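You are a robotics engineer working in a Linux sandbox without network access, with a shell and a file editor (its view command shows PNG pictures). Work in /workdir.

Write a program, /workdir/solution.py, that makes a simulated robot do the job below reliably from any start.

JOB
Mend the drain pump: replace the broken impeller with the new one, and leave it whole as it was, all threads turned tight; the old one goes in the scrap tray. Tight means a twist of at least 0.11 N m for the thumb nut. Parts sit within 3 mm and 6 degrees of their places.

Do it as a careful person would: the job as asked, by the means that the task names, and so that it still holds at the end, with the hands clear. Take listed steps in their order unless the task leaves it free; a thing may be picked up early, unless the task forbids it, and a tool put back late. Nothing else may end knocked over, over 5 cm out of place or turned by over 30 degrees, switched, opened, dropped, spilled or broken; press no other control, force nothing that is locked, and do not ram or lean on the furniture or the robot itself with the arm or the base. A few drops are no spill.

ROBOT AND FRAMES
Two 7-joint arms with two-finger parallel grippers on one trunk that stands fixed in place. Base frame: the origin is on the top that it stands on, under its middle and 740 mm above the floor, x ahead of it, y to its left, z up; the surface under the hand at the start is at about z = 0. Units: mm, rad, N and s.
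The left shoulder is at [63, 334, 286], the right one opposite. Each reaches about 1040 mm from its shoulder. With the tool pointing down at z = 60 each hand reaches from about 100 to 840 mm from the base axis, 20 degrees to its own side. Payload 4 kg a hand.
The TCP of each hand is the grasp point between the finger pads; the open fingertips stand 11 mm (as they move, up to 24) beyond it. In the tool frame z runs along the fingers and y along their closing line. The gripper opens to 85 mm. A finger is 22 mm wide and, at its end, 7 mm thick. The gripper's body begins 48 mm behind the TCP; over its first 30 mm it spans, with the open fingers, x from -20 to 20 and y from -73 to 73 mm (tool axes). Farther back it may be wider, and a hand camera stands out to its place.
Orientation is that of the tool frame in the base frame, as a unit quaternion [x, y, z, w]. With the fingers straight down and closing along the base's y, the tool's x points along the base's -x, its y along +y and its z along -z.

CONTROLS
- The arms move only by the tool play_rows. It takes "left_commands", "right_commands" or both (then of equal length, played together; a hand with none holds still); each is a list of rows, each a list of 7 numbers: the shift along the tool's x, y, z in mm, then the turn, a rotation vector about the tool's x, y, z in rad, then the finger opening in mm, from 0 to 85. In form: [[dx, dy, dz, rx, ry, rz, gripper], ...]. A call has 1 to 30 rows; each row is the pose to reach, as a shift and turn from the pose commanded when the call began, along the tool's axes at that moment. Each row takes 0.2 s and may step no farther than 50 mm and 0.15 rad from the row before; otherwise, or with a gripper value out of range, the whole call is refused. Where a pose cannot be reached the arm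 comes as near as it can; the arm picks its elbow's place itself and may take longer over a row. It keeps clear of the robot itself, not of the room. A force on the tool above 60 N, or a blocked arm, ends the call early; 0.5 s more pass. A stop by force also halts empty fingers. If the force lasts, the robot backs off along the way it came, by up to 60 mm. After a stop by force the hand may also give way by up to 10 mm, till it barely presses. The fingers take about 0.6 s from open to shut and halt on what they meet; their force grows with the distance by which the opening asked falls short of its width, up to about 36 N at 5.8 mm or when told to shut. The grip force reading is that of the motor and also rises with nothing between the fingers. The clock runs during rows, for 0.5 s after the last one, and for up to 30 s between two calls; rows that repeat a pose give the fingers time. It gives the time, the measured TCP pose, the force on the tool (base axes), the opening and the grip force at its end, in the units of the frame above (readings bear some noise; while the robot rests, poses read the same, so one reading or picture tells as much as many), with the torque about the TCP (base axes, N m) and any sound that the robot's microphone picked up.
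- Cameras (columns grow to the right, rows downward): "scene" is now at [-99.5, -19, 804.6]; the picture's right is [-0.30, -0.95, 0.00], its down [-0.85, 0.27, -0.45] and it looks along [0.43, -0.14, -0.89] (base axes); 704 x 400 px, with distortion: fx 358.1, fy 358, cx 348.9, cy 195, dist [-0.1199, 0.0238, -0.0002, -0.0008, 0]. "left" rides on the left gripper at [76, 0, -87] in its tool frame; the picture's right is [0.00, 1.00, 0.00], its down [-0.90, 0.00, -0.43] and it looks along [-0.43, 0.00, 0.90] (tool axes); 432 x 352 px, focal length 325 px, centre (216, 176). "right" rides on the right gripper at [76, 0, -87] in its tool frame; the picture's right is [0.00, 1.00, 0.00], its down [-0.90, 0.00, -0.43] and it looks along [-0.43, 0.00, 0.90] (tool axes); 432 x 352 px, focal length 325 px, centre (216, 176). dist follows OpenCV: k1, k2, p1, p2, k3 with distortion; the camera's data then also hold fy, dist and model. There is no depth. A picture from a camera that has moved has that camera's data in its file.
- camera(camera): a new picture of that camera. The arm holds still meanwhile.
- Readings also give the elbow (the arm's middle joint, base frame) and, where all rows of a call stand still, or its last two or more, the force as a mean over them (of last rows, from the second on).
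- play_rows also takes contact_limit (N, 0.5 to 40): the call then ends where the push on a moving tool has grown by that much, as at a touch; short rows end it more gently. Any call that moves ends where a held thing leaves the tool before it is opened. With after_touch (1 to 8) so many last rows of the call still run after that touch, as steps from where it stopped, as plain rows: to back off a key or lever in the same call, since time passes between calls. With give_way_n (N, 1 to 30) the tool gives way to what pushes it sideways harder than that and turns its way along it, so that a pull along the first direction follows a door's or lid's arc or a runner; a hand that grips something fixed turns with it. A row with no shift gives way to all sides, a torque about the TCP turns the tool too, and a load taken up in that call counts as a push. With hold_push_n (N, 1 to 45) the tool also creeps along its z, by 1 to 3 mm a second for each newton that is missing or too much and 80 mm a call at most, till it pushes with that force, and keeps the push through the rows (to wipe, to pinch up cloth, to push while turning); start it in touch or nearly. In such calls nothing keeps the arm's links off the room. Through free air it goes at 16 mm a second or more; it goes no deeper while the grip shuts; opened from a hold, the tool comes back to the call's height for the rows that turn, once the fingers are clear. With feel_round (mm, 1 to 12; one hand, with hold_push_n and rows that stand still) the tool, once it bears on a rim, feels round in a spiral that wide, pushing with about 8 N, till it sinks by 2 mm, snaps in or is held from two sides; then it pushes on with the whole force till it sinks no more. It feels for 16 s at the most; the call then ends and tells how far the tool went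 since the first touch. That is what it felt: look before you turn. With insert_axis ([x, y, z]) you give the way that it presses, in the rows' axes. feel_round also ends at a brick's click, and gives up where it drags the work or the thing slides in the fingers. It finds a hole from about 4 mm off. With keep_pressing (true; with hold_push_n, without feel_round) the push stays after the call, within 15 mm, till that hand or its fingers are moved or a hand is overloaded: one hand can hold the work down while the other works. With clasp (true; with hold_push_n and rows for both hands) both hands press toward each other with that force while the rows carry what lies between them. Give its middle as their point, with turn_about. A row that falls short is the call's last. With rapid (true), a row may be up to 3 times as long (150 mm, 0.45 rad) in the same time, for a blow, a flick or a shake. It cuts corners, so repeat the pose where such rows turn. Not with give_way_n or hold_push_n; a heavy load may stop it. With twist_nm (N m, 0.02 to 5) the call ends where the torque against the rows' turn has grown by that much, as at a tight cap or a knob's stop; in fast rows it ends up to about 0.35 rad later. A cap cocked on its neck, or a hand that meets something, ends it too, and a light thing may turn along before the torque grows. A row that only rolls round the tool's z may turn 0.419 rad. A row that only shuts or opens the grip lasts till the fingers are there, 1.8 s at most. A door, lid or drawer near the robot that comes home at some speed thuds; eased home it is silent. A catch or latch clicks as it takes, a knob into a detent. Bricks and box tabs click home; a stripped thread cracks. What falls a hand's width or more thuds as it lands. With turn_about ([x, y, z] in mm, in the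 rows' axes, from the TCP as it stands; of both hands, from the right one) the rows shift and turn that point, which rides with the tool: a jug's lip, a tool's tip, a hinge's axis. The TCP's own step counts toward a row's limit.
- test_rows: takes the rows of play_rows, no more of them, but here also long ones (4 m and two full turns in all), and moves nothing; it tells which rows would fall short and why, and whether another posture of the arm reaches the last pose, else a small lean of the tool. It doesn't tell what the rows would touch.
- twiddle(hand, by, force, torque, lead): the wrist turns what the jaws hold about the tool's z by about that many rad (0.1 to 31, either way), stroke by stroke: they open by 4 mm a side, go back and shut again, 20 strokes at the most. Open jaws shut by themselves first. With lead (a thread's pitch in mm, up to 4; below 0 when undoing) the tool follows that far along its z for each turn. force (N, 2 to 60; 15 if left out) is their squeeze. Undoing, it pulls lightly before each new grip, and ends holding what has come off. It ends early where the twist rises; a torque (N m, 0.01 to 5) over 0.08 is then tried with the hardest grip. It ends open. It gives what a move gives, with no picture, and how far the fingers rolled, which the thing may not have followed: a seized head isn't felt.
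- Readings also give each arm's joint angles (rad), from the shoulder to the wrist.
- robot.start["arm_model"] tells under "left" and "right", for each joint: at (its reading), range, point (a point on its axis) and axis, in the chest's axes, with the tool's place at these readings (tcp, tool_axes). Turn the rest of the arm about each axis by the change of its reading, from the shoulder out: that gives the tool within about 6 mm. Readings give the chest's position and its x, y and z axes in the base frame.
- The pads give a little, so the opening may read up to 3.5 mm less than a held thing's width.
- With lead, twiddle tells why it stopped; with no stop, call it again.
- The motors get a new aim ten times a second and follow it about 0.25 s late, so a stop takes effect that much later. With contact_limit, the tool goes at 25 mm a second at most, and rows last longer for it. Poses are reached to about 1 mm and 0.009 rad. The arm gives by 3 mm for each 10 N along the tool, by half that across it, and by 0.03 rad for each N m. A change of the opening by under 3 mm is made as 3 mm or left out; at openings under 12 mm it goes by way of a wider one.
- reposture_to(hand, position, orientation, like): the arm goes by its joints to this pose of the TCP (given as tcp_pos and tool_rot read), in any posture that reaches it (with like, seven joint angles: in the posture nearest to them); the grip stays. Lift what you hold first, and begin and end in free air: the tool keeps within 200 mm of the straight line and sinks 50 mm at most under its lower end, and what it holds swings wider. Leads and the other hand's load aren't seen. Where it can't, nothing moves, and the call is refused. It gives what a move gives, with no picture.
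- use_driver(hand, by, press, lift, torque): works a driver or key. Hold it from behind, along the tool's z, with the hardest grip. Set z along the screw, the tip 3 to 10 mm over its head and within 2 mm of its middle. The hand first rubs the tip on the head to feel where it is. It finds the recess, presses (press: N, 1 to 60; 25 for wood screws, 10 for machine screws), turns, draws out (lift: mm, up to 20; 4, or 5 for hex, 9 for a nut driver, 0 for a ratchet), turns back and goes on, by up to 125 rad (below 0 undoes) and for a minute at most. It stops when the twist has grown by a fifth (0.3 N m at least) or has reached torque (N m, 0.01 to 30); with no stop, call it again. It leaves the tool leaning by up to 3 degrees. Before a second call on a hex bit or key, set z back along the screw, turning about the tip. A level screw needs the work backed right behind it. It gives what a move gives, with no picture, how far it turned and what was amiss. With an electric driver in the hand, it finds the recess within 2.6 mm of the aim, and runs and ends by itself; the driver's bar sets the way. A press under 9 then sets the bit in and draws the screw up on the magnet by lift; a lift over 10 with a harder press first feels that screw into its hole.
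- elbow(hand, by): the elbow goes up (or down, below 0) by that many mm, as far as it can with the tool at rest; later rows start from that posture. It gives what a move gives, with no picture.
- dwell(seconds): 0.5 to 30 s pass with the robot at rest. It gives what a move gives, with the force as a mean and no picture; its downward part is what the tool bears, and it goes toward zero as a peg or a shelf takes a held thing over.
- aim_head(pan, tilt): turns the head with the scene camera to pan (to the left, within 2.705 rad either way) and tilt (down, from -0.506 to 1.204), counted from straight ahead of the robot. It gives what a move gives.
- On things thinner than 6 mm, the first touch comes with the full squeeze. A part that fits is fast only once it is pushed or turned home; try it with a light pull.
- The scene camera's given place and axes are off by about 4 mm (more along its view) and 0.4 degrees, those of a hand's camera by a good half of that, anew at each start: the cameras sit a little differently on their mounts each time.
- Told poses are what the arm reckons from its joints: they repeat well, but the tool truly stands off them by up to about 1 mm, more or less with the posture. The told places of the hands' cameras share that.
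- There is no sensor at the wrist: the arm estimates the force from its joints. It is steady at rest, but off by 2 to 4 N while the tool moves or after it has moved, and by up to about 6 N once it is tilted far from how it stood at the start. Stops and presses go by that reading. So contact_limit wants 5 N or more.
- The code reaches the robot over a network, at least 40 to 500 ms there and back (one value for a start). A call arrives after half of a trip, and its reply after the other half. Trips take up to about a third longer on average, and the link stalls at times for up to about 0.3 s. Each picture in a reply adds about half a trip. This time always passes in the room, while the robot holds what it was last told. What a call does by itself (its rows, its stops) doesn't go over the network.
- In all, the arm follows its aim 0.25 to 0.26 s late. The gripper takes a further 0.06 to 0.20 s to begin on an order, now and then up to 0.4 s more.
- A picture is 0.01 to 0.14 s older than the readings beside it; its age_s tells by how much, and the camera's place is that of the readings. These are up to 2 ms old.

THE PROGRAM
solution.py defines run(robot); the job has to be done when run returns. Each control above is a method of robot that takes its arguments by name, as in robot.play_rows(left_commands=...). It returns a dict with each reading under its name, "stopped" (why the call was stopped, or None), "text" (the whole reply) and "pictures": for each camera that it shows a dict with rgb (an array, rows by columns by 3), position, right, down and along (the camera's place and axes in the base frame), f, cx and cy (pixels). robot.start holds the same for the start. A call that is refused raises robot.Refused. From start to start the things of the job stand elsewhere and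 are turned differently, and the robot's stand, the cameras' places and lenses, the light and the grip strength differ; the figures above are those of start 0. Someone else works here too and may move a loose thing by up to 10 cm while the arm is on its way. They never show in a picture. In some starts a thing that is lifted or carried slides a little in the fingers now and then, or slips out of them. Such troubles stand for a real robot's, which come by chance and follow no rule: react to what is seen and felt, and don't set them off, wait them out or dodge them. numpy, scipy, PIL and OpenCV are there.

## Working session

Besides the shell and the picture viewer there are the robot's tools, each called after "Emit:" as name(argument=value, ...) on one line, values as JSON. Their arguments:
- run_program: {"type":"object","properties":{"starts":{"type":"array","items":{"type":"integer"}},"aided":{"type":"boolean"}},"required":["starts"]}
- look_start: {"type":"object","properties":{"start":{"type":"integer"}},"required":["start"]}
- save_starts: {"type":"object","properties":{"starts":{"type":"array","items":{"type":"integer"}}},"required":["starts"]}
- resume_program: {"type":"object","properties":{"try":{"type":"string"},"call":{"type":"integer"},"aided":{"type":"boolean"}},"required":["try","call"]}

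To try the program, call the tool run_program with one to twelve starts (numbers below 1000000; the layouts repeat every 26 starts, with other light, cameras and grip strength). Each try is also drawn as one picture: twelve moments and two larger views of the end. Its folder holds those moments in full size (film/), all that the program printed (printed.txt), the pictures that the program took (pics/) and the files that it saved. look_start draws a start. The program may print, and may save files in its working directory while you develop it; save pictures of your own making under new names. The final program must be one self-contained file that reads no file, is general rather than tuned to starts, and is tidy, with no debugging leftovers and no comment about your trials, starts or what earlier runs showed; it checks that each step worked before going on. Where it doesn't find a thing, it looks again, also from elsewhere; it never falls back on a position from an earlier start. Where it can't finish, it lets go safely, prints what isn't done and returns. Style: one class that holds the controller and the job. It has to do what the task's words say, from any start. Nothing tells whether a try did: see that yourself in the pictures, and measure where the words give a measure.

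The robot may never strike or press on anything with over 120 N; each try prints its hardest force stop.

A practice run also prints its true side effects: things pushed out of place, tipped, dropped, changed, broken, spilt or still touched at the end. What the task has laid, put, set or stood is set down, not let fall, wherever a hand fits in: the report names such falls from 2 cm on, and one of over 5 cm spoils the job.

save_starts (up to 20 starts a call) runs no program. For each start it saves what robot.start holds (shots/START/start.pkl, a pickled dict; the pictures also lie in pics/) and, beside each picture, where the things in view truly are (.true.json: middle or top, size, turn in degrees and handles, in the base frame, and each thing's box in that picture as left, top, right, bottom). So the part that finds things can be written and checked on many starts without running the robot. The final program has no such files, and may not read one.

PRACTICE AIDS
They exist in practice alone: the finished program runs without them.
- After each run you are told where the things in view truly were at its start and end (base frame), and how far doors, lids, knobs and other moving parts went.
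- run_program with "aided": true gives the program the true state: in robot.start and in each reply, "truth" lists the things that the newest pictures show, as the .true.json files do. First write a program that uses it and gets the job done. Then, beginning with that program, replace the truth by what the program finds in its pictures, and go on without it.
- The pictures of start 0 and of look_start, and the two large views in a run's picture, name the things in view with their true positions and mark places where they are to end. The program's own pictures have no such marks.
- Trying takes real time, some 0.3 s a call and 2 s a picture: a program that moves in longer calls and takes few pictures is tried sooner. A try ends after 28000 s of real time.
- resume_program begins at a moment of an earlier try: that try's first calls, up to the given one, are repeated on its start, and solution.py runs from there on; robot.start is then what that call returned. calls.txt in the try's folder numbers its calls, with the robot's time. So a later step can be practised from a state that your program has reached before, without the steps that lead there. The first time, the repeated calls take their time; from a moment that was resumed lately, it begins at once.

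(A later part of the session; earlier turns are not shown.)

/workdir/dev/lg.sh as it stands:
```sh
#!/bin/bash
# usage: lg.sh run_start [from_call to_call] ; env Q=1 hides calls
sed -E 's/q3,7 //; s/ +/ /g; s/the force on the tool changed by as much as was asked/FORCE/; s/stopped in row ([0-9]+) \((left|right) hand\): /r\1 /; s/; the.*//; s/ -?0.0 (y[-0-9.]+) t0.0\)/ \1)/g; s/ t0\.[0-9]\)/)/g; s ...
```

```bash
cd /workdir; Q=1 W=220 dev/lg.sh 020_start3 | tail -45; echo; Q=1 W=220 dev/lg.sh 020_start18 | sed -n '/> discard/,$p' | head -120
```

```text
 #266 test left hand would fall short: row 1, 2, 3, 4 (row 1: the arm would meet the other arm; short by 37.0 mm and 0.0 rad; another posture of the arm reaches the last pose)
 #267 test left hand would fall short: row 1, 2, 3, 4, 5, 6, 7, 8, 9, 10, 11, 12, 13, 14, 15, 16, 17 (row 1: the arm would meet the other arm; short by 74.0 mm and 0.0 rad; another posture of the arm reaches the last pos
 travel failed (389.7 95.0 78.8 y45.1)
> withdraw t658
 > lay new impeller t658
 #268 test left hand would fall short: row 1 (row 1: the arm would meet the other arm; short by 38.0 mm and 0.0 rad; another posture of the arm reaches the last pose)
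 #269 test left hand would fall short: row 1, 2 (row 1: the arm would meet the other arm; short by 75.0 mm and 0.0 rad; another posture of the arm reaches the last pose)
 #270 test left hand would fall short: row 1, 12, 13, 14, 15, 16, 17, 18, 19, 20, 21, 22, 23, 24, 25 (row 1: the arm would meet the other arm; short by 37.0 mm and 0.0 rad; another posture of the arm reaches the last pos
 travel failed (209.8 -310.2 78.8 y90.1)
 #271 test left hand would fall short: row 1 (row 1: the arm would meet the other arm; short by 37.0 mm and 0.0 rad; another posture of the arm reaches the last pose)
 #272 test left hand would fall short: row 1, 2, 3, 4 (row 1: the arm would meet the other arm; short by 38.0 mm and 0.0 rad; another posture of the arm reaches the last pose)
 #273 test left hand would fall short: row 1, 2 (row 1: the arm would meet the other arm; short by 37.0 mm and 0.0 rad; another posture of the arm reaches the last pose)
 travel failed (269.7 125.0 78.8 y45.1)
 #274 test left hand would fall short: row 1 (row 1: the arm would meet the other arm; short by 36.0 mm and 0.0 rad; another posture of the arm reaches the last pose)
 #275 test left hand would fall short: row 1, 2, 3, 4 (row 1: the arm would meet the other arm; short by 37.0 mm and 0.0 rad; another posture of the arm reaches the last pose)
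 #276 test left hand would fall short: row 1, 2, 3, 4, 5, 6, 7, 8, 9, 10, 11, 12, 13, 14, 15, 16, 17 (row 1: the arm would meet the other arm; short by 74.0 mm and 0.0 rad; another posture of the arm reaches the last pos
 travel failed (389.7 95.0 78.8 y45.1)
 #277 test left hand would fall short: row 1 (row 1: the arm would meet the other arm; short by 38.0 mm and 0.0 rad; another posture of the arm reaches the last pose)
 #278 test left hand would fall short: row 1 (row 1: the arm would meet the other arm; short by 37.0 mm and 0.0 rad; another posture of the arm reaches the last pose)
 #279 test left hand would fall short: row 1, 2 (row 1: the arm would meet the other arm; short by 37.0 mm and 0.0 rad; another posture of the arm reaches the last pose)
 travel failed (300.0 -55.3 78.8 y120.1)
 #280 test left hand would fall short: row 1 (row 1: the arm would meet the other arm; short by 38.0 mm and 0.0 rad; another posture of the arm reaches the last pose)
 #281 test left hand would fall short: row 1, 2 (row 1: the arm would meet the other arm; short by 75.0 mm and 0.0 rad; another posture of the arm reaches the last pose)
 #282 test left hand would fall short: row 1, 2, 3, 4, 5, 6, 7, 8, 9, 10, 11, 12, 13, 14, 15, 16, 17 (row 1: the arm would meet the other arm; short by 76.0 mm and 0.0 rad; another posture of the arm reaches the last pos
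 travel failed (330.0 229.7 78.8 y120.1)
 travel failed (120.2 49.8 78.8 y165.1)
 #285 test left hand would fall short: row 1 (row 1: the arm would meet the other arm; short by 38.0 mm and 0.0 rad; another posture of the arm reaches the last pose)
 #286 test left hand would fall short: row 1 (row 1: the arm would meet the other arm; short by 37.0 mm and 0.0 rad; another posture of the arm reaches the last pose)
 #287 test left hand would fall short: row 1, 2 (row 1: the arm would meet the other arm; short by 37.0 mm and 0.0 rad; another posture of the arm reaches the last pose)
 travel failed (269.8 -175.2 78.8 y90.1)
 #288 test left hand would fall short: row 1, 21, 22, 23, 24, 25, 26 (row 1: the arm would meet the other arm; short by 37.0 mm and 0.0 rad; another posture of the arm reaches the last pose)
 #289 test left hand would fall short: row 1, 16, 17, 18, 19, 20, 21 (row 1: the arm would meet the other arm; short by 37.0 mm and 0.0 rad; another posture of the arm reaches the last pose)
 #290 test left hand would fall short: row 15, 16, 17, 18 (row 15: the arm would meet the other arm; short by 21.0 mm and 0.0 rad; another posture of the arm reaches the last pose)
 travel failed (209.8 -310.1 78.8 y60.1)
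 #291 test left hand would fall short: row 1 (row 1: the arm would meet the other arm; short by 38.0 mm and 0.0 rad; another posture of the arm reaches the last pose)
 #292 test left hand would fall short: row 1, 2 (row 1: the arm would meet the other arm; short by 74.0 mm and 0.0 rad; another posture of the arm reaches the last pose)
 #293 test left hand would fall short: row 1, 2, 3, 4, 5, 6, 7, 8, 9, 10, 11, 12, 13, 14, 15, 16, 17, 18 (row 1: the arm would meet the other arm; short by 74.0 mm and 0.0 rad; another posture of the arm reaches the last
 travel failed (269.9 124.7 78.8 y105.1)
 #294 test left hand would fall short: row 1 (row 1: the arm would meet the other arm; short by 37.0 mm and 0.0 rad; another posture of the arm reaches the last pose)
 #295 test left hand would fall short: row 1, 2 (row 1: the arm would meet the other arm; short by 38.0 mm and 0.0 rad; another posture of the arm reaches the last pose)
 #296 test left hand would fall short: row 1, 2 (row 1: the arm would meet the other arm; short by 38.0 mm and 0.0 rad; another posture of the arm reaches the last pose)
 travel failed (390.0 94.7 78.8 y135.1)
 #298 t676 n14 cl6 (6.0 -242.9 24.9 y-15.5) F [-0.9 1.0 1.6] w40.0 0.2 1.9 E7,-3,537 STOP r14 FORCE
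 lower = 1.20 
END t681 calls 300 pics 41

> discard broken impeller t695
 hold broken impeller (0.5 -0.0 23.9 y-61.1) at (250.4 468.0 109.6 y-32.3 t28.8) true (249.0 463.0 96.0 y-33.0) 0.39 0.39 0.35 0.36 0.27 0.31 0.40 0.35 0.34 0.28 0.25 0.40 0.35 0.28 0.23 0.25
 rec scrap tray (242.1 512.0 y-10.2) true (240.0 509.0 y-10.0) 0.66
> discard broken impeller t698
 hold broken impeller (0.5 -0.0 23.9 y-61.0) at (230.5 459.7 110.2 y-43.6 t29.3) true (228.0 454.0 96.0 y-44.0) 0.40 0.42 0.39 0.36 0.19 0.24 0.41 0.39 0.33 0.26 0.24 0.40 0.37 0.28 0.26 0.25
 rec scrap tray (241.7 508.0 y-10.3) true (240.0 509.0 y-10.0) 0.89
 lower = -0.23 
 > put broken impeller tray t708
> pick new impeller t710
 rec new impeller False (27.0 236.0 y-0.0) true (33.0 238.0 y-123.0) 0.06 0.00 0.06 0.02 0.04 0.00 0.13
 > find new impeller t719
 rec new impeller False (27.0 236.0 y-0.0) true (-6.0 283.0 y146.0) 0.01 0.04 0.05 0.02 0.08 0.10 0.04
 rec new impeller False (27.0 236.0 y-0.0) true (-6.0 283.0 y146.0) 0.08 0.06 0.02 0.09 0.00
 rec new impeller False (27.0 236.0 y-0.0) true (-6.0 283.0 y146.0) 0.00 -0.04 0.08 0.07 0.08 0.09 0.12
 rec new impeller False (27.0 236.0 y-0.0) true (-6.0 283.0 y146.0) 0.20 0.07 0.08 0.02 0.03 0.02
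 rec new impeller False (27.0 236.0 y-0.0) true (-6.0 283.0 y146.0) 0.00 0.05 0.04 0.06 0.09 0.04 0.06
 rec new impeller False (27.0 236.0 y-0.0) true (-6.0 283.0 y146.0) 0.18 0.05 0.06 0.08 0.08 0.11 0.03
 rec new impeller False (27.0 236.0 y-0.0) true (-6.0 283.0 y146.0) 0.00 0.09 -0.00 0.03 0.03 0.04
 rec new impeller False (27.0 236.0 y-0.0) true (-6.0 283.0 y146.0) 0.02 0.06 0.09 0.04 0.07 -0.02 0.02
 rec new impeller False (27.0 236.0 y-0.0) true (-6.0 283.0 y146.0) 0.14 0.05 0.03 0.17 0.07 0.12 0.16
 rec new impeller False (27.0 236.0 y-0.0) true (-6.0 283.0 y146.0) 0.03 0.02 0.06 0.02 -0.05 0.01 0.09
 rec new impeller False (27.0 236.0 y-0.0) true (-6.0 283.0 y146.0) 0.09 0.07 -0.00 0.03 0.05 0.06 0.04
 rec new impeller False (27.0 236.0 y-0.0) true (-6.0 283.0 y146.0) 0.23 0.05 0.06 0.08 0.11 0.05 0.06
 rec new impeller False (27.0 236.0 y-0.0) true (-6.0 283.0 y146.0) 0.00 0.03 0.08 0.02
 rec new impeller False (27.0 236.0 y-0.0) true (-6.0 283.0 y146.0) 0.17 0.08 0.02 0.04 0.02 0.03
 #292 test right hand would fall short: row 11, 12, 13, 14, 15 (row 11: the arm would meet the other arm; short by 13.0 mm and 0.105 rad; no clear posture reaches the last pose from here)
 #293 test right hand would fall short: row 22, 23, 24, 25 (row 22: the arm would meet the other arm; short by 8.0 mm and 0.017 rad; no clear posture reaches the last pose from here)
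 #294 test right hand would fall short: row 14, 15, 16 (row 14: the arm would meet the other arm; short by 13.0 mm and 0.035 rad; no clear posture reaches the last pose from here)
 travel failed (151.5 435.1 185.4 y-60.0 t22.0)
 #295 test right hand would fall short: row 12, 13, 14, 15 (row 12: the arm would meet the other arm; short by 12.0 mm and 0.105 rad; no clear posture reaches the last pose from here)
 #296 test right hand would fall short: row 15, 16, 17, 18 (row 15: the arm would meet the other arm; short by 10.0 mm and 0.035 rad; no clear posture reaches the last pose from here)
 #297 test right hand would fall short: row 23, 24, 25, 26 (row 23: the arm would meet the other arm; short by 10.0 mm and 0.035 rad; no clear posture reaches the last pose from here)
 travel failed (151.5 435.1 185.4 y120.0 t22.0)
 #298 test right hand would fall short: row 18, 19 (row 18: the arm would meet the other arm; short by 29.0 mm and 0.105 rad; no clear posture reaches the last pose from here; it does with the tool turned by [0.087, 0.22
 #299 test right hand would fall short: row 12, 13, 14, 15, 16 (row 12: the arm would meet the other arm; short by 8.0 mm and 0.087 rad; no clear posture reaches the last pose from here; it does with the tool turned by [
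 #300 test right hand would fall short: row 24, 25 (row 24: the arm would meet the other arm; short by 28.0 mm and 0.105 rad; no clear posture reaches the last pose from here; it does with the tool turned by [0.087, 0.22
 travel failed (162.5 416.0 174.9 y-60.0 t29.0)
 #301 test right hand would fall short: row 14, 15, 16 (row 14: the arm would meet the other arm; short by 14.0 mm and 0.14 rad; no clear posture reaches the last pose from here; it does with the tool turned by [0.087, 0
 #302 test right hand would fall short: row 18, 19 (row 18: the arm would meet the other arm; short by 29.0 mm and 0.105 rad; no clear posture reaches the last pose from here; it does with the tool turned by [0.087, 0.22
 #303 test right hand would fall short: row 24, 25 (row 24: the arm would meet the other arm; short by 28.0 mm and 0.105 rad; no clear posture reaches the last pose from here; it does with the tool turned by [0.087, 0.22
 travel failed (162.5 416.0 174.9 y120.0 t29.0)
 > stow right t812
 rec new impeller False (27.0 236.0 y-0.0) true (-6.0 283.0 y146.0) 0.03 0.04 0.04 0.04 0.09 0.03 0.09
 rec new impeller False (27.0 236.0 y-0.0) true (-6.0 283.0 y146.0) 0.12 0.02 0.03 0.12
 rec new impeller False (27.0 236.0 y-0.0) true (-6.0 283.0 y146.0) 0.00 0.01 0.08 0.01
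 rec new impeller False (27.0 236.0 y-0.0) true (-6.0 283.0 y146.0) 0.00 0.05 0.08 0.14 0.04 0.12
 rec new impeller False (27.0 236.0 y-0.0) true (-6.0 283.0 y146.0) 0.00 0.04 0.08 0.08 0.05
 rec new impeller False (27.0 236.0 y-0.0) true (-6.0 283.0 y146.0) 0.00 0.07 0.07 0.11 0.07 0.12
 rec new impeller False (27.0 236.0 y-0.0) true (-6.0 283.0 y146.0) 0.00 0.12 0.08 0.06 0.09 0.12 0.16
 rec new impeller False (27.0 236.0 y-0.0) true (-6.0 283.0 y146.0) 0.00 0.00 0.06 0.09 0.13 0.08 0.13
 rec new impeller False (27.0 236.0 y-0.0) true (-6.0 283.0 y146.0) 0.00 0.05 0.11 0.09 0.13 0.13
 rec new impeller False (27.0 236.0 y-0.0) true (-6.0 283.0 y146.0) 0.00 0.13 0.05 0.07 0.04 0.08 0.16
 rec new impeller False (27.0 236.0 y-0.0) true (-6.0 283.0 y146.0) 0.00 0.07 0.04 0.04 0.11
 travel failed (574.9 87.5 185.4 y-150.0 t22.0)
 travel failed (537.8 50.0 198.1 y180.0 t8.0)
 travel failed (574.9 87.5 185.4 y30.0 t22.0)
 travel failed (594.0 98.5 174.9 y-150.0 t29.0)
 travel failed (594.0 98.5 174.9 y30.0 t29.0)
 rec new impeller False (27.0 236.0 y-0.0) true (-6.0 283.0 y146.0) 0.00 0.04 0.11 0.09 0.06 0.04 0.05
 travel failed (591.8 140.0 198.1 y180.0 t8.0)
 travel failed (588.1 126.1 198.1 y150.0 t8.0)
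 travel failed (577.9 115.9 198.1 y120.0 t8.0)
 travel failed (628.9 177.5 185.4 y-150.0 t22.0)
 travel failed (564.0 88.2 193.2 y-90.0 t15.0)
 travel failed (564.0 88.2 193.2 y90.0 t15.0)
 travel failed (615.8 140.0 193.2 y180.0 t15.0)
 > stow left t885
 travel failed (577.9 115.9 198.1 y120.0 t8.0)
 travel failed (577.9 115.9 198.1 y-60.0 t8.0)
 > stow right t898
 rec new impeller False (27.0 236.0 y-0.0) true (-6.0 283.0 y146.0) 0.00 0.06 0.04 0.06 0.04 0.11 0.01
 rec new impeller False (27.0 236.0 y-0.0) true (-6.0 283.0 y146.0) 0.00 0.06 0.19 0.08 0.02 0.02 0.01
 rec new impeller False (27.0 236.0 y-0.0) true (-6.0 283.0 y146.0) 0.00 0.07 0.06 0.05 0.06 0.08
 rec new impeller False (27.0 236.0 y-0.0) true (-6.0 283.0 y146.0) 0.00 0.05 0.05
 travel failed (660.0 170.0 200.0 y120.0)
 travel failed (660.0 170.0 200.0 y150.0)
 travel failed (660.0 170.0 200.0 y180.0)
 travel failed (660.0 170.0 200.0 y90.0)
 travel failed (660.0 170.0 200.0 y-150.0)
 travel failed (660.0 170.0 200.0 y60.0)
 travel failed (660.0 170.0 200.0 y-120.0)
 travel failed (660.0 170.0 200.0 y-90.0)
 travel failed (660.0 170.0 200.0 y30.0)
 travel failed (660.0 170.0 200.0 y-60.0)
 rec new impeller False (27.0 236.0 y-0.0) true (-6.0 283.0 y146.0) 0.00 0.07 0.06 0.06
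 rec new impeller False (27.0 236.0 y-0.0) true (-6.0 283.0 y146.0) 0.00 0.05 0.06 0.06 0.04
 rec new impeller False (27.0 236.0 y-0.0) true (-6.0 283.0 y146.0) 0.00 0.05 0.05 0.04
> withdraw t954
END t957 calls 387 pics 79
```

View /workdir/runs/020_start18/film.png

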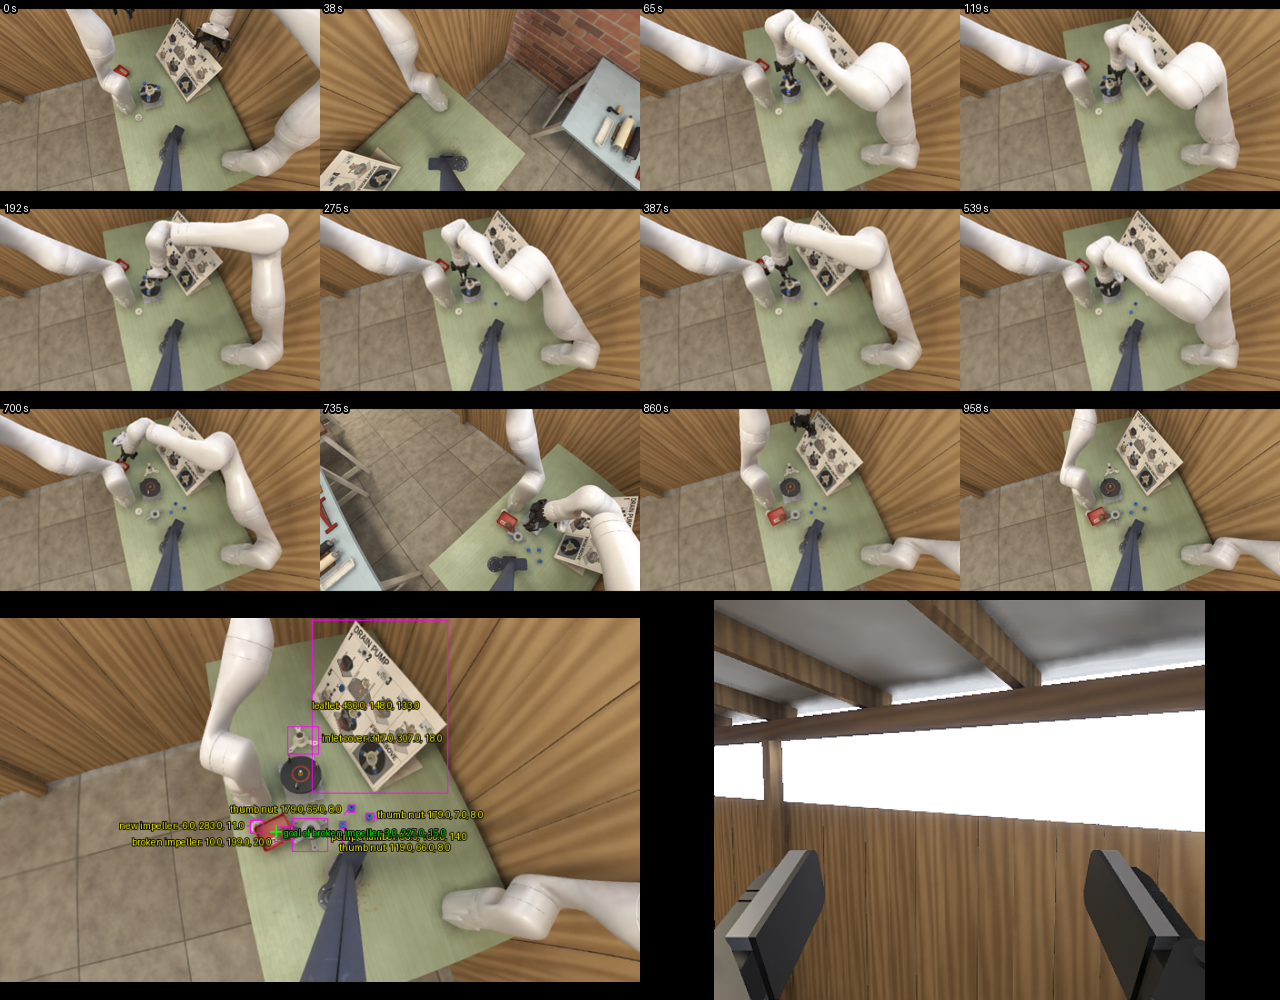

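```bash
cd /workdir; W=200 dev/lg.sh 020_start18 | sed -n '/> put broken/,$p' | head -30; cat dev/pic.py
```

```text
 > put broken impeller tray t708
 #235 t710 n6 (233.5 469.2 79.4 y-101.3 t29.2) F [-1.9 -0.4 3.5] w46.7 -0.1 -0.1 E161,34,470 
> pick new impeller t710
 #237 t715 n17 (125.9 227.0 175.5 y-152.7 t25.3) F [-2.0 1.3 0.9] w53.6 0.0 -0.8 E93,-141,659 
 #238 t719 n16 (39.6 212.4 76.7 y120.4 t21.9) F [0.0 -0.7 3.4] w53.6 0.2 -1.8 E57,-70,617 
 rec new impeller False (27.0 236.0 y-0.0) true (33.0 238.0 y-123.0) 0.06 0.00 0.06 0.02 0.04 0.00 0.13
 > find new impeller t719
 #241 t723 n8 (71.7 210.3 192.9 y150.0 t15.3) F [-1.2 1.2 3.1] w85.1 0.3 -1.6 E66,-96,637 
 rec new impeller False (27.0 236.0 y-0.0) true (-6.0 283.0 y146.0) 0.01 0.04 0.05 0.02 0.08 0.10 0.04
 #253 t740 n7 (293.6 200.6 201.3 y150.2) F [-1.1 1.0 1.2] w85.1 0.4 -1.5 E128,-53,596 
 rec new impeller False (27.0 236.0 y-0.0) true (-6.0 283.0 y146.0) 0.08 0.06 0.02 0.09 0.00
 #256 t744 n9 (277.9 34.9 200.6 y-149.9) F [-1.4 -1.0 3.1] w85.1 0.2 -0.4 E130,-187,675 
 rec new impeller False (27.0 236.0 y-0.0) true (-6.0 283.0 y146.0) 0.00 -0.04 0.08 0.07 0.08 0.09 0.12
 #259 t748 n6 (301.6 238.9 199.4 y-120.3) F [-1.4 0.6 2.3] w85.1 0.0 -0.1 E180,-44,571 
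 rec new impeller False (27.0 236.0 y-0.0) true (-6.0 283.0 y146.0) 0.20 0.07 0.08 0.02 0.03 0.02
 #262 t754 n16 (36.1 -227.4 184.3 y-90.2 t22.0) F [-1.2 0.1 0.8] w85.1 -0.2 -0.1 E66,-318,706 
 rec new impeller False (27.0 236.0 y-0.0) true (-6.0 283.0 y146.0) 0.00 0.05 0.04 0.06 0.09 0.04 0.06
 #265 t759 n10 (79.8 124.1 201.0 y-89.8) F [-0.5 -0.6 1.8] w85.1 -0.1 0.0 E88,-148,664 
 rec new impeller False (27.0 236.0 y-0.0) true (-6.0 283.0 y146.0) 0.18 0.05 0.06 0.08 0.08 0.11 0.03
 #268 t764 n13 (339.2 -92.7 184.9 y-150.1 t22.1) F [-1.5 0.0 1.9] w85.1 0.2 -0.4 E87,-299,705 
 rec new impeller False (27.0 236.0 y-0.0) true (-6.0 283.0 y146.0) 0.00 0.09 -0.00 0.03 0.03 0.04
 #271 t770 n15 (25.3 184.2 191.9 y-89.8 t14.5) F [-0.7 -0.3 2.5] w85.1 -0.1 -0.2 E68,-151,667 
 rec new impeller False (27.0 236.0 y-0.0) true (-6.0 283.0 y146.0) 0.02 0.06 0.09 0.04 0.07 -0.02 0.02
 #274 t775 n12 (142.0 178.0 192.3 y-157.3) F [-1.4 -1.2 3.7] w85.1 0.2 -0.9 E79,-101,639 
 #275 t778 n12 (124.9 287.0 174.4 y149.7 t29.1) F [-0.9 1.9 2.5] w85.1 0.2 -1.4 E143,-46,585 
 rec new impeller False (27.0 236.0 y-0.0) true (-6.0 283.0 y146.0) 0.14 0.05 0.03 0.17 0.07 0.12 0.16
 #278 t783 n8 (129.1 236.2 198.2 y150.3) F [0.0 1.5 2.6] w85.1 0.4 -1.8 E47,-51,601 
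 rec new impeller False (27.0 236.0 y-0.0) true (-6.0 283.0 y146.0) 0.03 0.02 0.06 0.02 -0.05 0.01 0.09
 #281 t787 n6 (184.8 319.6 201.1 y149.9) F [-2.3 -0.3 2.1] w85.1 0.4 -1.8 E94,17,521 
 rec new impeller False (27.0 236.0 y-0.0) true (-6.0 283.0 y146.0) 0.09 0.07 -0.00 0.03 0.05 0.06 0.04
import sys,glob,re
def pics(run):
    calls=[int(l.split()[0]) for l in open(f'/workdir/runs/{run}/calls.txt') if l.strip().endswith('camera')]
    files=[f for f in sorted(glob.glob(f'/workdir/runs/{run}/pics/*.png')) if '/000_' not in f]
    return dict(zip(calls,files))
if __name__=='__main__':
    from mont import mont
    fs=[]
    for a in sys.argv[3:]:
        if '_' in a: P=pics(a); continue
        c=min((k for k in P if k>=int(a))); fs.append(P[c])
    mont(fs,'/workdir/dev/a.png',int(sys.argv[1]),float(sys.argv[2])); print(fs)
```

```bash
cd /workdir/dev; python pic.py 3 1 020_start18 231 239 242 244 246 276 ; grep -n "" ../runs/020_start18/calls.txt | sed -n '228,256p'
```

```text
['/workdir/runs/020_start18/pics/277_right.png', '/workdir/runs/020_start18/pics/284_right.png', '/workdir/runs/020_start18/pics/287_right.png', '/workdir/runs/020_start18/pics/289_scene.png', '/workdir/runs/020_start18/pics/291_scene.png', '/workdir/runs/020_start18/pics/322_right.png']
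228:228 698.0 s play_rows
229:229 698.3 s camera
230:230 700.3 s test_rows
231:231 701.5 s play_rows
232:232 701.8 s camera
233:233 704.1 s play_rows
234:234 707.9 s play_rows
235:235 710.3 s play_rows
236:236 710.9 s test_rows
237:237 715.3 s play_rows
238:238 719.2 s play_rows
239:239 719.5 s camera
240:240 720.9 s test_rows
241:241 723.2 s play_rows
242:242 723.5 s camera
243:243 727.0 s aim_head
244:244 727.2 s camera
245:245 729.4 s aim_head
246:246 729.7 s camera
247:247 732.0 s aim_head
248:248 732.2 s camera
249:249 734.5 s aim_head
250:250 734.8 s camera
251:251 736.9 s aim_head
252:252 737.9 s test_rows
253:253 740.1 s play_rows
254:254 740.4 s camera
255:255 741.5 s test_rows
256:256 744.2 s play_rows
```

View /workdir/dev/a.png

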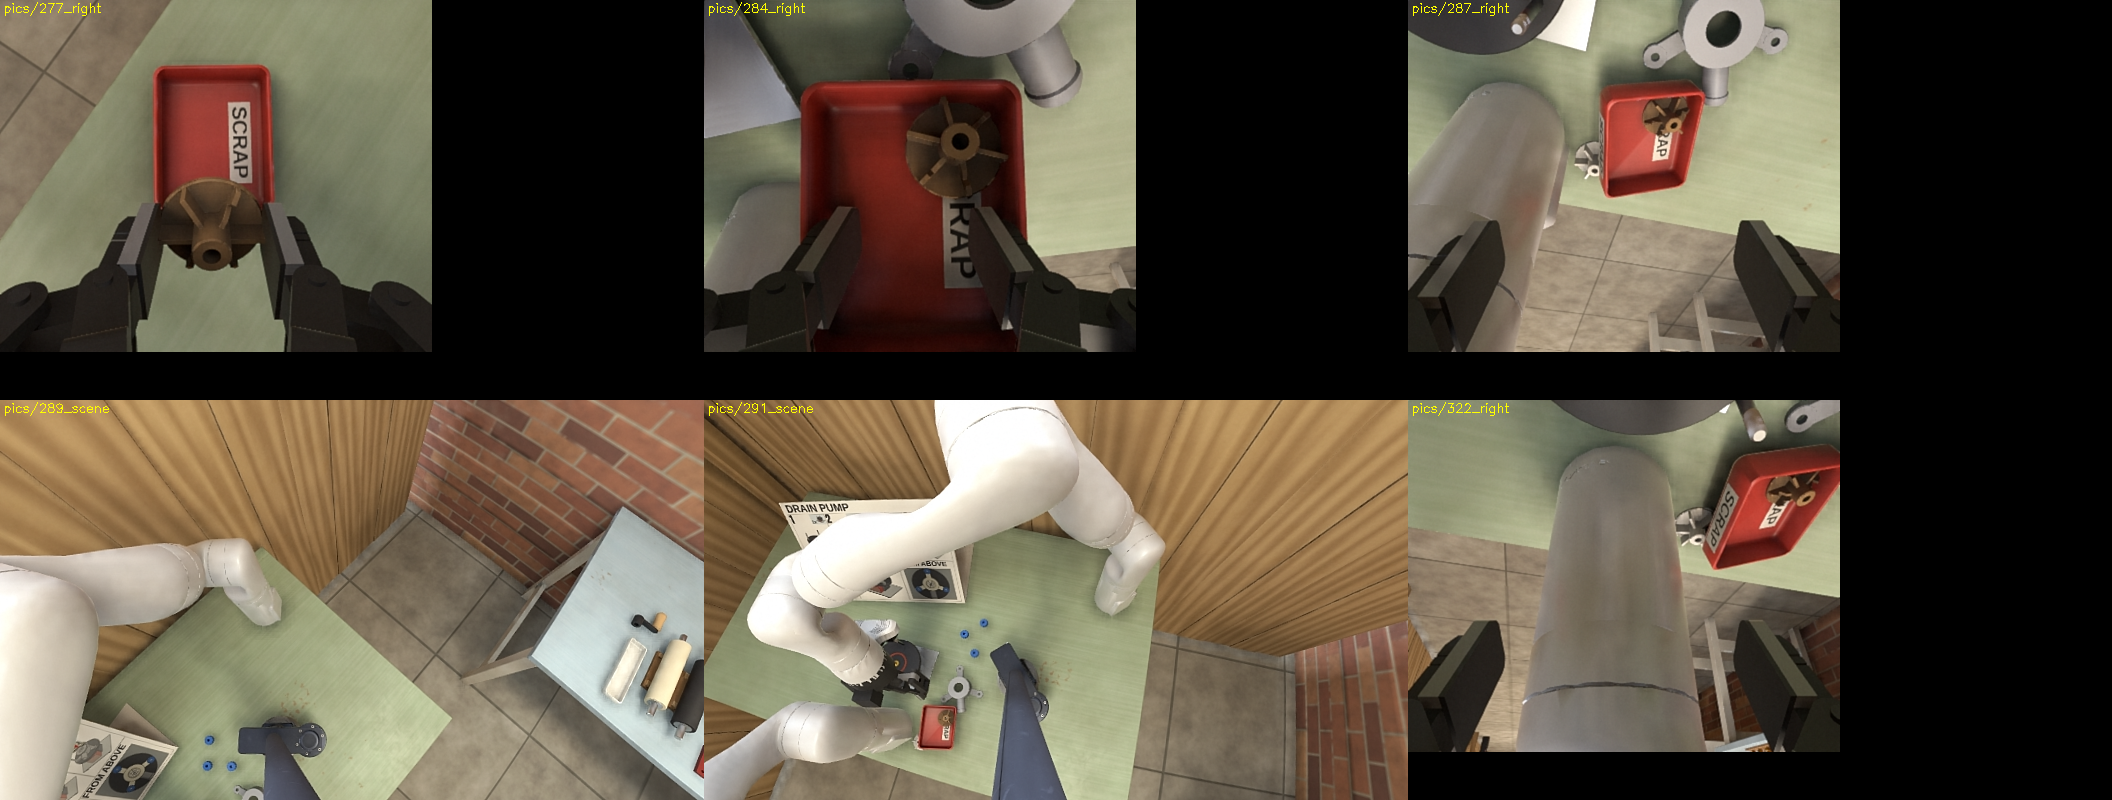

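```bash
cd /workdir; W=230 dev/lg.sh 020_start12 | sed -n '/> lay thumb nut 1/,$p' | head -22; echo; W=230 dev/lg.sh 020_start11 | sed -n '/> lay thumb nut 1/,$p' | head -22; echo;  W=230 dev/lg.sh 020_start3 | sed -n '/> pick new/,$p' | head -42
```

```text
> pick new impeller t627
 travel failed (-6.0 -244.0 78.5 y-0.0)
 #210 test left hand would fall short: row 22, 23, 24, 25 (row 22: the arm would meet the other arm; short by 30.0 mm and 0.0 rad; no clear posture reaches the last pose from here; it does with the tool turned by [0.0, -0.262, 0.0
 #211 test left hand would fall short: row 17, 18, 19, 20, 21, 22 (row 17: the arm would meet the robot's body; short by 70.0 mm and 0.0 rad; no clear posture reaches the last pose from here; it does with the tool turned by [0.0, 
 #212 test left hand would fall short: row 18, 19, 20, 21, 22, 23 (row 18: the arm would meet the robot's body; short by 72.0 mm and 0.0 rad; no clear posture reaches the last pose from here; it does with the tool turned by [0.0, 
 travel failed (-6.0 -244.0 78.5 y180.0)
 #214 t632 n14 (55.6 140.0 259.6 y57.2) F [-0.6 0.8 1.5] w54.0 -0.0 0.6 E64,427,695 
 #215 t635 n13 (7.6 -221.5 75.4 y60.2 t21.5) F [0.8 0.9 -0.1] w54.0 -0.2 0.8 E99,66,610 
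 rec new impeller (4.6 -241.2 y-15.5) true (6.0 -242.0 y105.0) 0.67
 reach_for = False 
> pick new impeller t635
 #218 t638 n11 (13.1 -129.4 174.7 y8.6 t7.3) F [-0.6 0.0 1.0] w54.0 -0.3 1.3 E92,152,666 
 #219 t641 n10 (5.7 -242.9 78.6 y-15.5) F [-0.8 1.4 1.2] w54.0 -0.3 1.6 E83,10,558 
 rec new impeller (4.8 -241.2 y-15.6) true (6.0 -242.0 y105.0) 0.60
 #221 t645 n8 cl8 (5.1 -240.9 23.1 y-15.4) F [-0.6 1.7 2.4] w54.0 0.0 1.8 E25,-3,539 
 #222 t646 n1 cl8 (4.8 -242.3 23.7 y-15.4) F [0.5 2.2 1.2] w54.0 0.1 1.9 E7,-2,537 
 #223 t648 n1 (5.5 -242.0 24.1 y-15.5) F [-0.9 2.0 1.6] w40.0 0.1 1.9 E7,-3,537 
 #224 t649 n2 (5.6 -242.1 79.0 y-15.4) F [-0.7 2.2 0.5] w40.0 0.2 1.9 E9,18,562 
> install new impeller t649
 #225 test left hand would fall short: row 2 (row 2: the arm would meet the other arm; short by 24.0 mm and 0.0 rad; another posture of the arm reaches the last pose)
 #226 test left hand would fall short: row 2 (row 2: the arm would meet the other arm; short by 21.0 mm and 0.0 rad; another posture of the arm reaches the last pose)
 #227 test left hand would fall short: row 2 (row 2: the arm would meet the other arm; short by 25.0 mm and 0.0 rad; another posture of the arm reaches the last pose)
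 travel failed (159.1 -100.5 161.8 y59.8)
 #228 test left hand would fall short: row 2 (row 2: the arm would meet the other arm; short by 21.0 mm and 0.0 rad; another posture of the arm reaches the last pose)
 #229 test left hand would fall short: row 2 (row 2: the arm would meet the other arm; short by 22.0 mm and 0.0 rad; another posture of the arm reaches the last pose)
 #230 test left hand would fall short: row 2 (row 2: the arm would meet the other arm; short by 25.0 mm and 0.0 rad; another posture of the arm reaches the last pose)
 travel failed (159.1 -100.2 161.8 y-0.2)
 #231 test left hand would fall short: row 2 (row 2: the arm would meet the other arm; short by 22.0 mm and 0.0 rad; another posture of the arm reaches the last pose)
 #232 test left hand would fall short: row 1, 2, 3 (row 1: the arm would meet the other arm; short by 15.0 mm and 0.0 rad; another posture of the arm reaches the last pose)
 #233 test left hand would fall short: row 2 (row 2: the arm would meet the other arm; short by 23.0 mm and 0.0 rad; another posture of the arm reaches the last pose)
 travel failed (159.3 -100.7 161.8 y119.8)
 #234 test left hand would fall short: row 1 (row 1: the arm would meet the other arm; short by 22.0 mm and 0.0 rad; another posture of the arm reaches the last pose)
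 #235 test left hand would fall short: row 1, 2 (row 1: the arm would meet the other arm; short by 19.0 mm and 0.0 rad; another posture of the arm reaches the last pose)
 #236 test left hand would fall short: row 1, 2, 3, 4, 5, 6, 7, 8, 9, 10, 11, 12, 13, 14, 15, 16, 17, 18, 19, 20, 21, 22, 23 (row 1: the arm would meet the other arm; short by 14.0 mm and 0.0 rad; another posture of the arm reache
 travel failed (159.6 -100.6 161.8 y179.8)
 #238 t652 n15 (5.9 -243.6 131.8 y-15.5) F [-0.2 0.6 -0.7] w40.0 0.2 1.8 E13,37,584 left hand out of reach, approached as far as the arm can: row 2 (row 2: the arm would meet the other arm; short by 22.0 mm and 0.0 rad)
 travel failed (159.6 -100.3 161.8 y-120.2)
 > lay new impeller t652
 #239 test left hand would fall short: row 1 (row 1: the arm would meet the other arm; short by 38.0 mm and 0.0 rad; another posture of the arm reaches the last pose)
 #240 test left hand would fall short: row 1, 2 (row 1: the arm would meet the other arm; short by 74.0 mm and 0.0 rad; another posture of the arm reaches the last pose)
 #241 test left hand would fall short: row 1, 12, 13, 14, 15, 16, 17, 18, 19, 20, 21, 22, 23, 24, 25 (row 1: the arm would meet the other arm; short by 37.0 mm and 0.0 rad; another posture of the arm reaches the last pose)
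 travel failed (209.8 -310.2 78.8 y90.1)
```

```bash
cd /workdir; cat dev/lg.sh; W=230 dev/lg.sh 020_start12 | sed -n '/> lay/,$p' | head -22; echo; W=230 dev/lg.sh 020_start11 | sed -n '/> lay/,$p' | head -22; echo; grep -h "fall short\|out of reach\|blocked" runs/020_start*/log.txt | grep -v " test " | cut -c1-260 | head -30
```

```text
#!/bin/bash
# usage: lg.sh run_start [from_call to_call] ; env Q=1 hides calls
sed -E 's/q3,7 //; s/ +/ /g; s/the force on the tool changed by as much as was asked/FORCE/; s/stopped in row ([0-9]+) \((left|right) hand\): /r\1 /; s/; the.*//; s/ -?0.0 (y[-0-9.]+) t0.0\)/ \1)/g; s/ t0\.[0-9]\)/)/g; s/ real [0-9]+//; s/ play [lr] / /; s/\[ /[/; s/ Mz[-0-9.]+//; s/ -?[0-9]\.[0-9] -?[0-9]\.[0-9] *$//; s/thumb //g; s/ True / /' runs/$1/log.txt | awk -v a=${2:-0} -v b=${3:-9999} '{ if (match($0,/^ #[0-9]+/)) n=substr($0,3,RLENGTH-2)+0; if (n>=a && n<=b) print }' | grep -v -E "camera (left|right|scene)|go_over = \(|reach_for = *$|take = *$|looks_bare = *$" | if [ -n "$Q" ]; then grep -v -E "^ #[0-9]+ t[0-9]+ (n|repo)[^S]*$"; else cat; fi | cut -c1-${W:-190}
> lay nut 1 t235
 #87 t241 n7 (193.9 -340.0 84.8 y105.3) F [0.3 -1.6 0.7] w21.3 0.0 -0.1 E136,-40,472 
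 hold nut 1 (0.7 0.1 29.3 y105.3) at (193.5 -340.3 55.5 y-0.0) true (194.0 -340.0 56.0 y111.0) 0.55 0.56 0.44 0.45 0.40 0.42 0.57 0.46 0.43 0.20 0.42 0.53 0.43 0.43 0.19 0.40
 #89 t245 n15 cl5 (195.1 -339.2 29.0 y105.8) F [-2.1 -1.3 3.2] w21.3 0.0 -0.1 E139,-50,449 STOP r15 FORCE
 lower = -0.28 
 > put nut 1 table t245
 #90 t248 n6 (195.5 -338.8 83.7 y105.8) F [-2.6 -0.3 0.4] w30.9 0.0 -0.1 E138,-39,471 
> remove nut 2 t248
 #91 test left hand would fall short: row 3 (row 3: the arm would meet the other arm; short by 7.0 mm and 0.0 rad; another posture of the arm reaches the last pose)
 #92 test left hand would fall short: row 3 (row 3: the arm would meet the other arm; short by 7.0 mm and 0.0 rad; another posture of the arm reaches the last pose)
 #93 test left hand would fall short: row 3, 4, 5, 6, 7, 8, 9 (row 3: the arm would meet the other arm; short by 7.0 mm and 0.0 rad; another posture of the arm reaches the last pose)
 travel failed (139.6 -129.2 179.3 y104.9)
 #94 test left hand would fall short: row 3, 4, 5, 6, 7, 8, 9 (row 3: the arm would meet the other arm; short by 7.0 mm and 0.0 rad; another posture of the arm reaches the last pose)
 #95 test left hand would fall short: row 3 (row 3: the arm would meet the other arm; short by 7.0 mm and 0.0 rad; another posture of the arm reaches the last pose)
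 #96 test left hand would fall short: row 3 (row 3: the arm would meet the other arm; short by 7.0 mm and 0.0 rad; another posture of the arm reaches the last pose)
 travel failed (139.6 -129.2 179.3 y74.9)
 #97 test left hand would fall short: row 3, 4, 5, 6, 7, 8 (row 3: the arm would meet the other arm; short by 7.0 mm and 0.0 rad; another posture of the arm reaches the last pose)
 #98 test left hand would fall short: row 3 (row 3: the arm would meet the other arm; short by 7.0 mm and 0.0 rad; another posture of the arm reaches the last pose)
 #99 test left hand would fall short: row 3 (row 3: the arm would meet the other arm; short by 7.0 mm and 0.0 rad; another posture of the arm reaches the last pose)
 travel failed (139.6 -129.2 179.3 y134.9)
 #100 test left hand would fall short: row 3 (row 3: the arm would meet the other arm; short by 7.0 mm and 0.0 rad; another posture of the arm reaches the last pose)
 #101 test left hand would fall short: row 3 (row 3: the arm would meet the other arm; short by 7.0 mm and 0.0 rad; another posture of the arm reaches the last pose)

> lay nut 1 t212
 #72 test right hand would fall short: row 5 (row 5: the arm would meet the other arm; short by 3.0 mm and 0.0 rad; another posture of the arm reaches the last pose)
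 #74 t218 n8 (193.7 321.3 84.8 y-116.2) F [0.7 -1.7 1.2] w20.4 -0.0 -0.3 E140,27,493 
 hold nut 1 (-1.9 0.0 28.7 y-56.4) at (193.7 318.5 56.7 y-59.9) true (194.0 321.0 60.0 y49.0) 0.64 0.64 0.55 0.55 0.52 0.55 0.63 0.55 0.55 0.41 0.56 0.62 0.53 0.54 0.32 0.52
 #76 t222 n15 cl5 (194.3 320.0 23.9 y-116.2) F [-0.3 -2.4 1.6] w20.4 -0.0 -0.3 E143,41,466 
 lower = -4.24 
 > put nut 1 table t222
 #77 t224 n6 (194.2 319.5 79.0 y-116.2) F [0.1 -1.4 0.1] w31.2 -0.0 -0.3 E142,28,491 
> remove nut 2 t224
 #78 test right hand would fall short: row 3, 4, 5, 6, 7, 8, 9, 10 (row 3: the arm would meet the other arm; short by 8.0 mm and 0.0 rad; no clear posture reaches the last pose from here; it does with the tool turned by [0.07, 0.2
 #79 test right hand would fall short: row 3, 4, 5, 6, 7, 15 (row 3: the arm would meet the other arm; short by 8.0 mm and 0.0 rad; no clear posture reaches the last pose from here; it does with the tool turned by [0.07, 0.244, 0.
 #80 test right hand would fall short: row 3, 4, 5, 6, 7, 8, 9, 10, 11, 12, 13, 14 (row 3: the arm would meet the other arm; short by 15.0 mm and 0.0 rad; no clear posture reaches the last pose from here; it does with the tool tur
 travel failed (131.3 215.6 179.3 y-105.4)
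 #81 test right hand would fall short: row 3, 4, 5, 6, 7, 8, 9, 10, 11 (row 3: the arm would meet the other arm; short by 8.0 mm and 0.0 rad; another posture of the arm reaches the last pose)
 #82 test right hand would fall short: row 3, 4 (row 3: the arm would meet the other arm; short by 9.0 mm and 0.0 rad; another posture of the arm reaches the last pose)
 #83 test right hand would fall short: row 3, 4, 5, 6, 7, 8, 9, 10, 11, 12, 13, 14, 15 (row 3: the arm would meet the other arm; short by 19.0 mm and 0.0 rad; another posture of the arm reaches the last pose)
 travel failed (131.3 215.6 179.3 y-135.4)
 #84 test right hand would fall short: row 3, 4 (row 3: the arm would meet the other arm; short by 9.0 mm and 0.0 rad; another posture of the arm reaches the last pose)
 #85 test right hand would fall short: row 3, 4, 5, 6, 7 (row 3: the arm would meet the other arm; short by 8.0 mm and 0.0 rad; another posture of the arm reaches the last pose)
 #86 test right hand would fall short: row 3, 4, 5, 6, 7, 8, 9, 10, 11, 12, 13, 14, 15, 16, 17, 18, 19, 20 (row 3: the arm would meet the other arm; short by 15.0 mm and 0.0 rad; another posture of the arm reaches the last pose)
 travel failed (131.3 215.6 179.3 y-165.4)
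 #87 test right hand would fall short: row 3, 4, 5, 6, 7, 8, 9, 10, 11, 12, 13, 14, 15, 16, 17, 18, 19, 20 (row 3: the arm would meet the other arm; short by 8.0 mm and 0.0 rad; another posture of the arm reaches the last pose)

      #93 t228 play r n17  (192.4 312.5 170.7 y-116.2 t0.4) F [ 0.4 -2.7 -2.1] Mz-0.09 w31.2 q3,7 -0.0 -0.3 E137,4,528  right hand out of reach, approached as far as the arm can: row 3 (row 3: the arm would meet the other arm; short by 9.0 mm and 0.0 rad)
      #142 t236 play r n2 cl15 (195.1 310.9 165.0 y-116.6 t0.6) F [ 4.7 -2.6 -5.6] Mz-0.12 w84.8 q3,7 -0.0 -0.3 E138,7,525  right hand out of reach, approached as far as the arm can: row 1 (row 1: the arm would meet the other arm; short by 24.0 mm and 0.0 rad)
      #154 t258 play l n4 cl15 (195.2 -339.4 158.4 y105.8 t0.3) F [-1.2 -0.4  1.3] Mz-0.14 w85.2 q3,7 0.0 -0.1 E137,-31,487 STOP stopped in row 3 (left hand): the arm was blocked (arm near the other arm); the commanded  left hand out of reach, approached as fa
      #238 t652 play l n15  (5.9 -243.6 131.8 y-15.5 t0.1) F [-0.2  0.6 -0.7] Mz0.22 w40.0 q3,7 0.2 1.8 E13,37,584  left hand out of reach, approached as far as the arm can: row 2 (row 2: the arm would meet the other arm; short by 22.0 mm and 0.0 rad)
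      #255 t658 play l n19  (6.0 -243.2 131.2 y-15.5 t0.0) F [-0.2  0.7 -0.6] Mz0.22 w40.0 q3,7 0.2 1.8 E13,37,584  left hand out of reach, approached as far as the arm can: row 1 (row 1: the arm would meet the other arm; short by 38.0 mm and 0.0 rad)
      #284 t666 play l n19  (6.0 -243.2 131.2 y-15.5 t0.0) F [-0.2  0.8 -0.5] Mz0.22 w40.0 q3,7 0.2 1.8 E13,37,584  left hand out of reach, approached as far as the arm can: row 1 (row 1: the arm would meet the other arm; short by 38.0 mm and 0.0 rad)
      #300 t681 play l n4 cl15 (6.1 -242.9 132.4 y-15.7 t0.0) F [-0.3 -0.3 -0.3] Mz0.12 w85.1 q3,7 0.2 1.8 E13,36,585  left hand out of reach, approached as far as the arm can: row 2 (row 2: the arm would meet the other arm; short by 17.0 mm and 0.0 rad)
```

```bash
cd /workdir; for s in 2 19; do Q=1 W=200 dev/lg.sh 020_start$s | grep -v " test " | grep -B8 -A14 "> recover"; echo ======; done
```

```text
> lay inlet cover t570
 hold inlet cover (-0.1 -0.3 39.9 y60.1) at (209.7 -84.3 55.4 y75.1) true (209.3 -84.9 55.0 y75.0) 0.72 0.72 0.37 0.52 0.49 0.31 0.72 0.58 0.52 0.34 0.32 0.49 0.47 0.41 0.33 0.32
 #193 t581 n15 cl5 (210.1 -85.6 39.9 y135.1) F [-0.7 -0.2 1.0] w29.9 0.2 -0.3 E127,69,609 STOP r15 FORCE
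 lower = 0.38 
 > put inlet cover table t581
> remove pump chamber t583
 rec pump (183.8 -239.9 y45.4) true (184.0 -240.0 y45.0) 0.74
 #200 t592 n14 cl7 (184.9 -240.2 133.5 y90.3) F [-0.2 -1.1 0.1] w26.4 0.0 0.2 E130,37,579 STOP r8 the held thing left the tool
> recover t592
 > inspect pump chamber t595
 rec pump (184.3 -239.9 y45.5) true (184.0 -240.0 y45.0) 0.73
 rise_of = 0.23 0.76
> remove pump chamber t595
 rec pump (183.9 -239.5 y45.5) true (184.0 -240.0 y45.0) 0.72
 rec pump (183.9 -239.9 y45.6) true (184.0 -240.0 y46.0) 0.80
> lay pump chamber t606
 hold pump chamber (0.8 -0.3 39.1 y44.9) at (315.0 -311.9 56.4 y75.0) true (315.0 -312.0 55.0 y75.0) 0.59 0.64 0.39 0.39 0.15 0.27 0.64 0.27 0.45 0.17 0.29 0.64 0.22 0.46 0.20 0.30
 #215 t615 n15 cl5 (315.3 -309.9 39.9 y119.9) F [-0.6 0.4 1.3] w52.5 0.1 -0.1 E196,-36,443 STOP r15 FORCE
 lower = 0.19 
 > put pump chamber table t615
> remove broken impeller t617
 rec pump (184.3 -239.8 y45.6) true (184.0 -240.0 y46.0) 0.71
 > wiggle 0.55 -18.00 12 t624
======
 rec new impeller (335.7 -524.4 y27.4) true (337.0 -527.0 y-33.0) 0.62
 reach_for = False 
> pick new impeller t697
 rec new impeller (334.8 -525.2 y27.4) true (337.0 -527.0 y-33.0) 0.50
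> install new impeller t705
 > lay new impeller t705
 hold new impeller (0.1 -0.3 23.6 y119.9) at (509.1 -188.9 54.0 y75.2) true (512.0 -190.0 53.0 y15.0) 0.59 0.59 0.58 0.59 0.40 0.37 0.59 0.59 0.59 0.40 0.37 0.59 0.46 0.42 0.39 0.32
 #249 t714 n15 cl5 (509.9 -191.1 57.3 y-164.9) F [0.8 -2.6 -0.3] w14.1 0.1 0.1 E313,-234,608 STOP r6 the held thing left the tool
> recover t714
 > find new impeller t716
 rec new impeller (498.3 -183.2 y75.0) true (501.0 -182.0 y15.0) 0.46 0.46 0.03 0.10 0.12 0.02
> pick new impeller t718
 > stow right t722
 rec new impeller (500.8 -182.3 y75.3) true (501.0 -182.0 y15.0) 0.58
> install new impeller t746
 hold new impeller (0.6 -0.1 24.1 y60.6) at (183.5 -239.4 136.8 y45.2) true (184.0 -240.0 136.0 y-15.0) 0.57 0.59 0.46 0.59 0.41 0.32 0.59 0.59 0.38 0.41 0.21 0.59 0.59 0.37 0.31 0.21
 rec pump (183.8 -239.4 y45.5) true (184.0 -240.0 y45.0) 0.84
 > enter new impeller (0.0 0.0 64.0 y-0.0) t750
 hold new impeller (0.6 -0.0 24.1 y60.5) at (183.4 -239.8 87.4 y45.3) true (184.0 -240.0 86.0 y-15.0) 0.63 0.64 0.64 0.64 0.38 0.33 0.64 0.65 0.41 0.33 0.34 0.64 0.64 0.42 0.33 0.25
 rec pump (184.0 -239.4 y45.6) true (184.0 -240.0 y45.0) 0.86
 #275 t758 n6 cl6 (183.8 -239.7 94.8 y106.4) F [-0.2 -0.7 -5.7] w39.9 0.1 -0.0 E122,23,566 STOP r5 FORCE
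 lower = 7.38 
 enter = 
--
 lower = 0.68 
 > put new impeller pump t763
> inspect new impeller t766
 rec pump (184.1 -239.4 y45.6) true (184.0 -240.0 y45.0) 0.76
 rise_of = 0.50 0.62
> pick pump chamber t767
 rec pump chamber (330.6 -310.0 y89.3) true (331.0 -311.0 y89.0) 0.65
 #291 t778 n2 (331.6 -311.2 96.6 y109.5) F [0.2 -0.5 -1.3] w34.5 0.0 0.1 E212,-25,452 STOP r2 the held thing left the tool
> recover t778
 > find pump chamber t781
 rec pump chamber (338.6 -280.4 y69.1) true (339.0 -282.0 y69.0) 0.12 0.65 0.12 0.39 0.08 0.07
> pick pump chamber t783
 rec pump chamber (338.3 -280.8 y68.9) true (339.0 -282.0 y69.0) 0.66
> install pump chamber t796
 hold pump chamber (0.3 -0.0 38.8 y20.1) at (185.3 -240.5 139.2 y45.5) true (186.0 -241.0 138.0 y46.0) 0.48 0.55 0.35 0.27 0.09 0.22 0.56 0.32 0.39 0.11 0.23 0.56 0.23 0.37 0.14 0.24
 rec pump (184.0 -239.2 y45.5) true (184.0 -240.0 y45.0) 0.73
 > enter pump chamber (0.0 0.0 62.0 y-0.0) t800
 hold pump chamber (0.2 0.1 38.8 y20.0) at (184.6 -239.2 116.5 y45.6) true (185.0 -240.0 116.0 y46.0) 0.54 0.61 0.34 0.29 0.15 0.19 0.61 0.39 0.38 0.16 0.23 0.61 0.29 0.31 0.18 0.22
 rec pump (183.8 -239.4 y45.5) true (184.0 -240.0 y45.0) 0.78
 #308 t809 n14 cl6 (183.3 -241.0 101.4 y65.3) F [-0.5 0.6 -2.5] w53.1 -0.1 0.6 E152,32,568 STOP r14 FORCE
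 lower = 1.15 
 enter = 
 > put pump chamber pump t809
======
```

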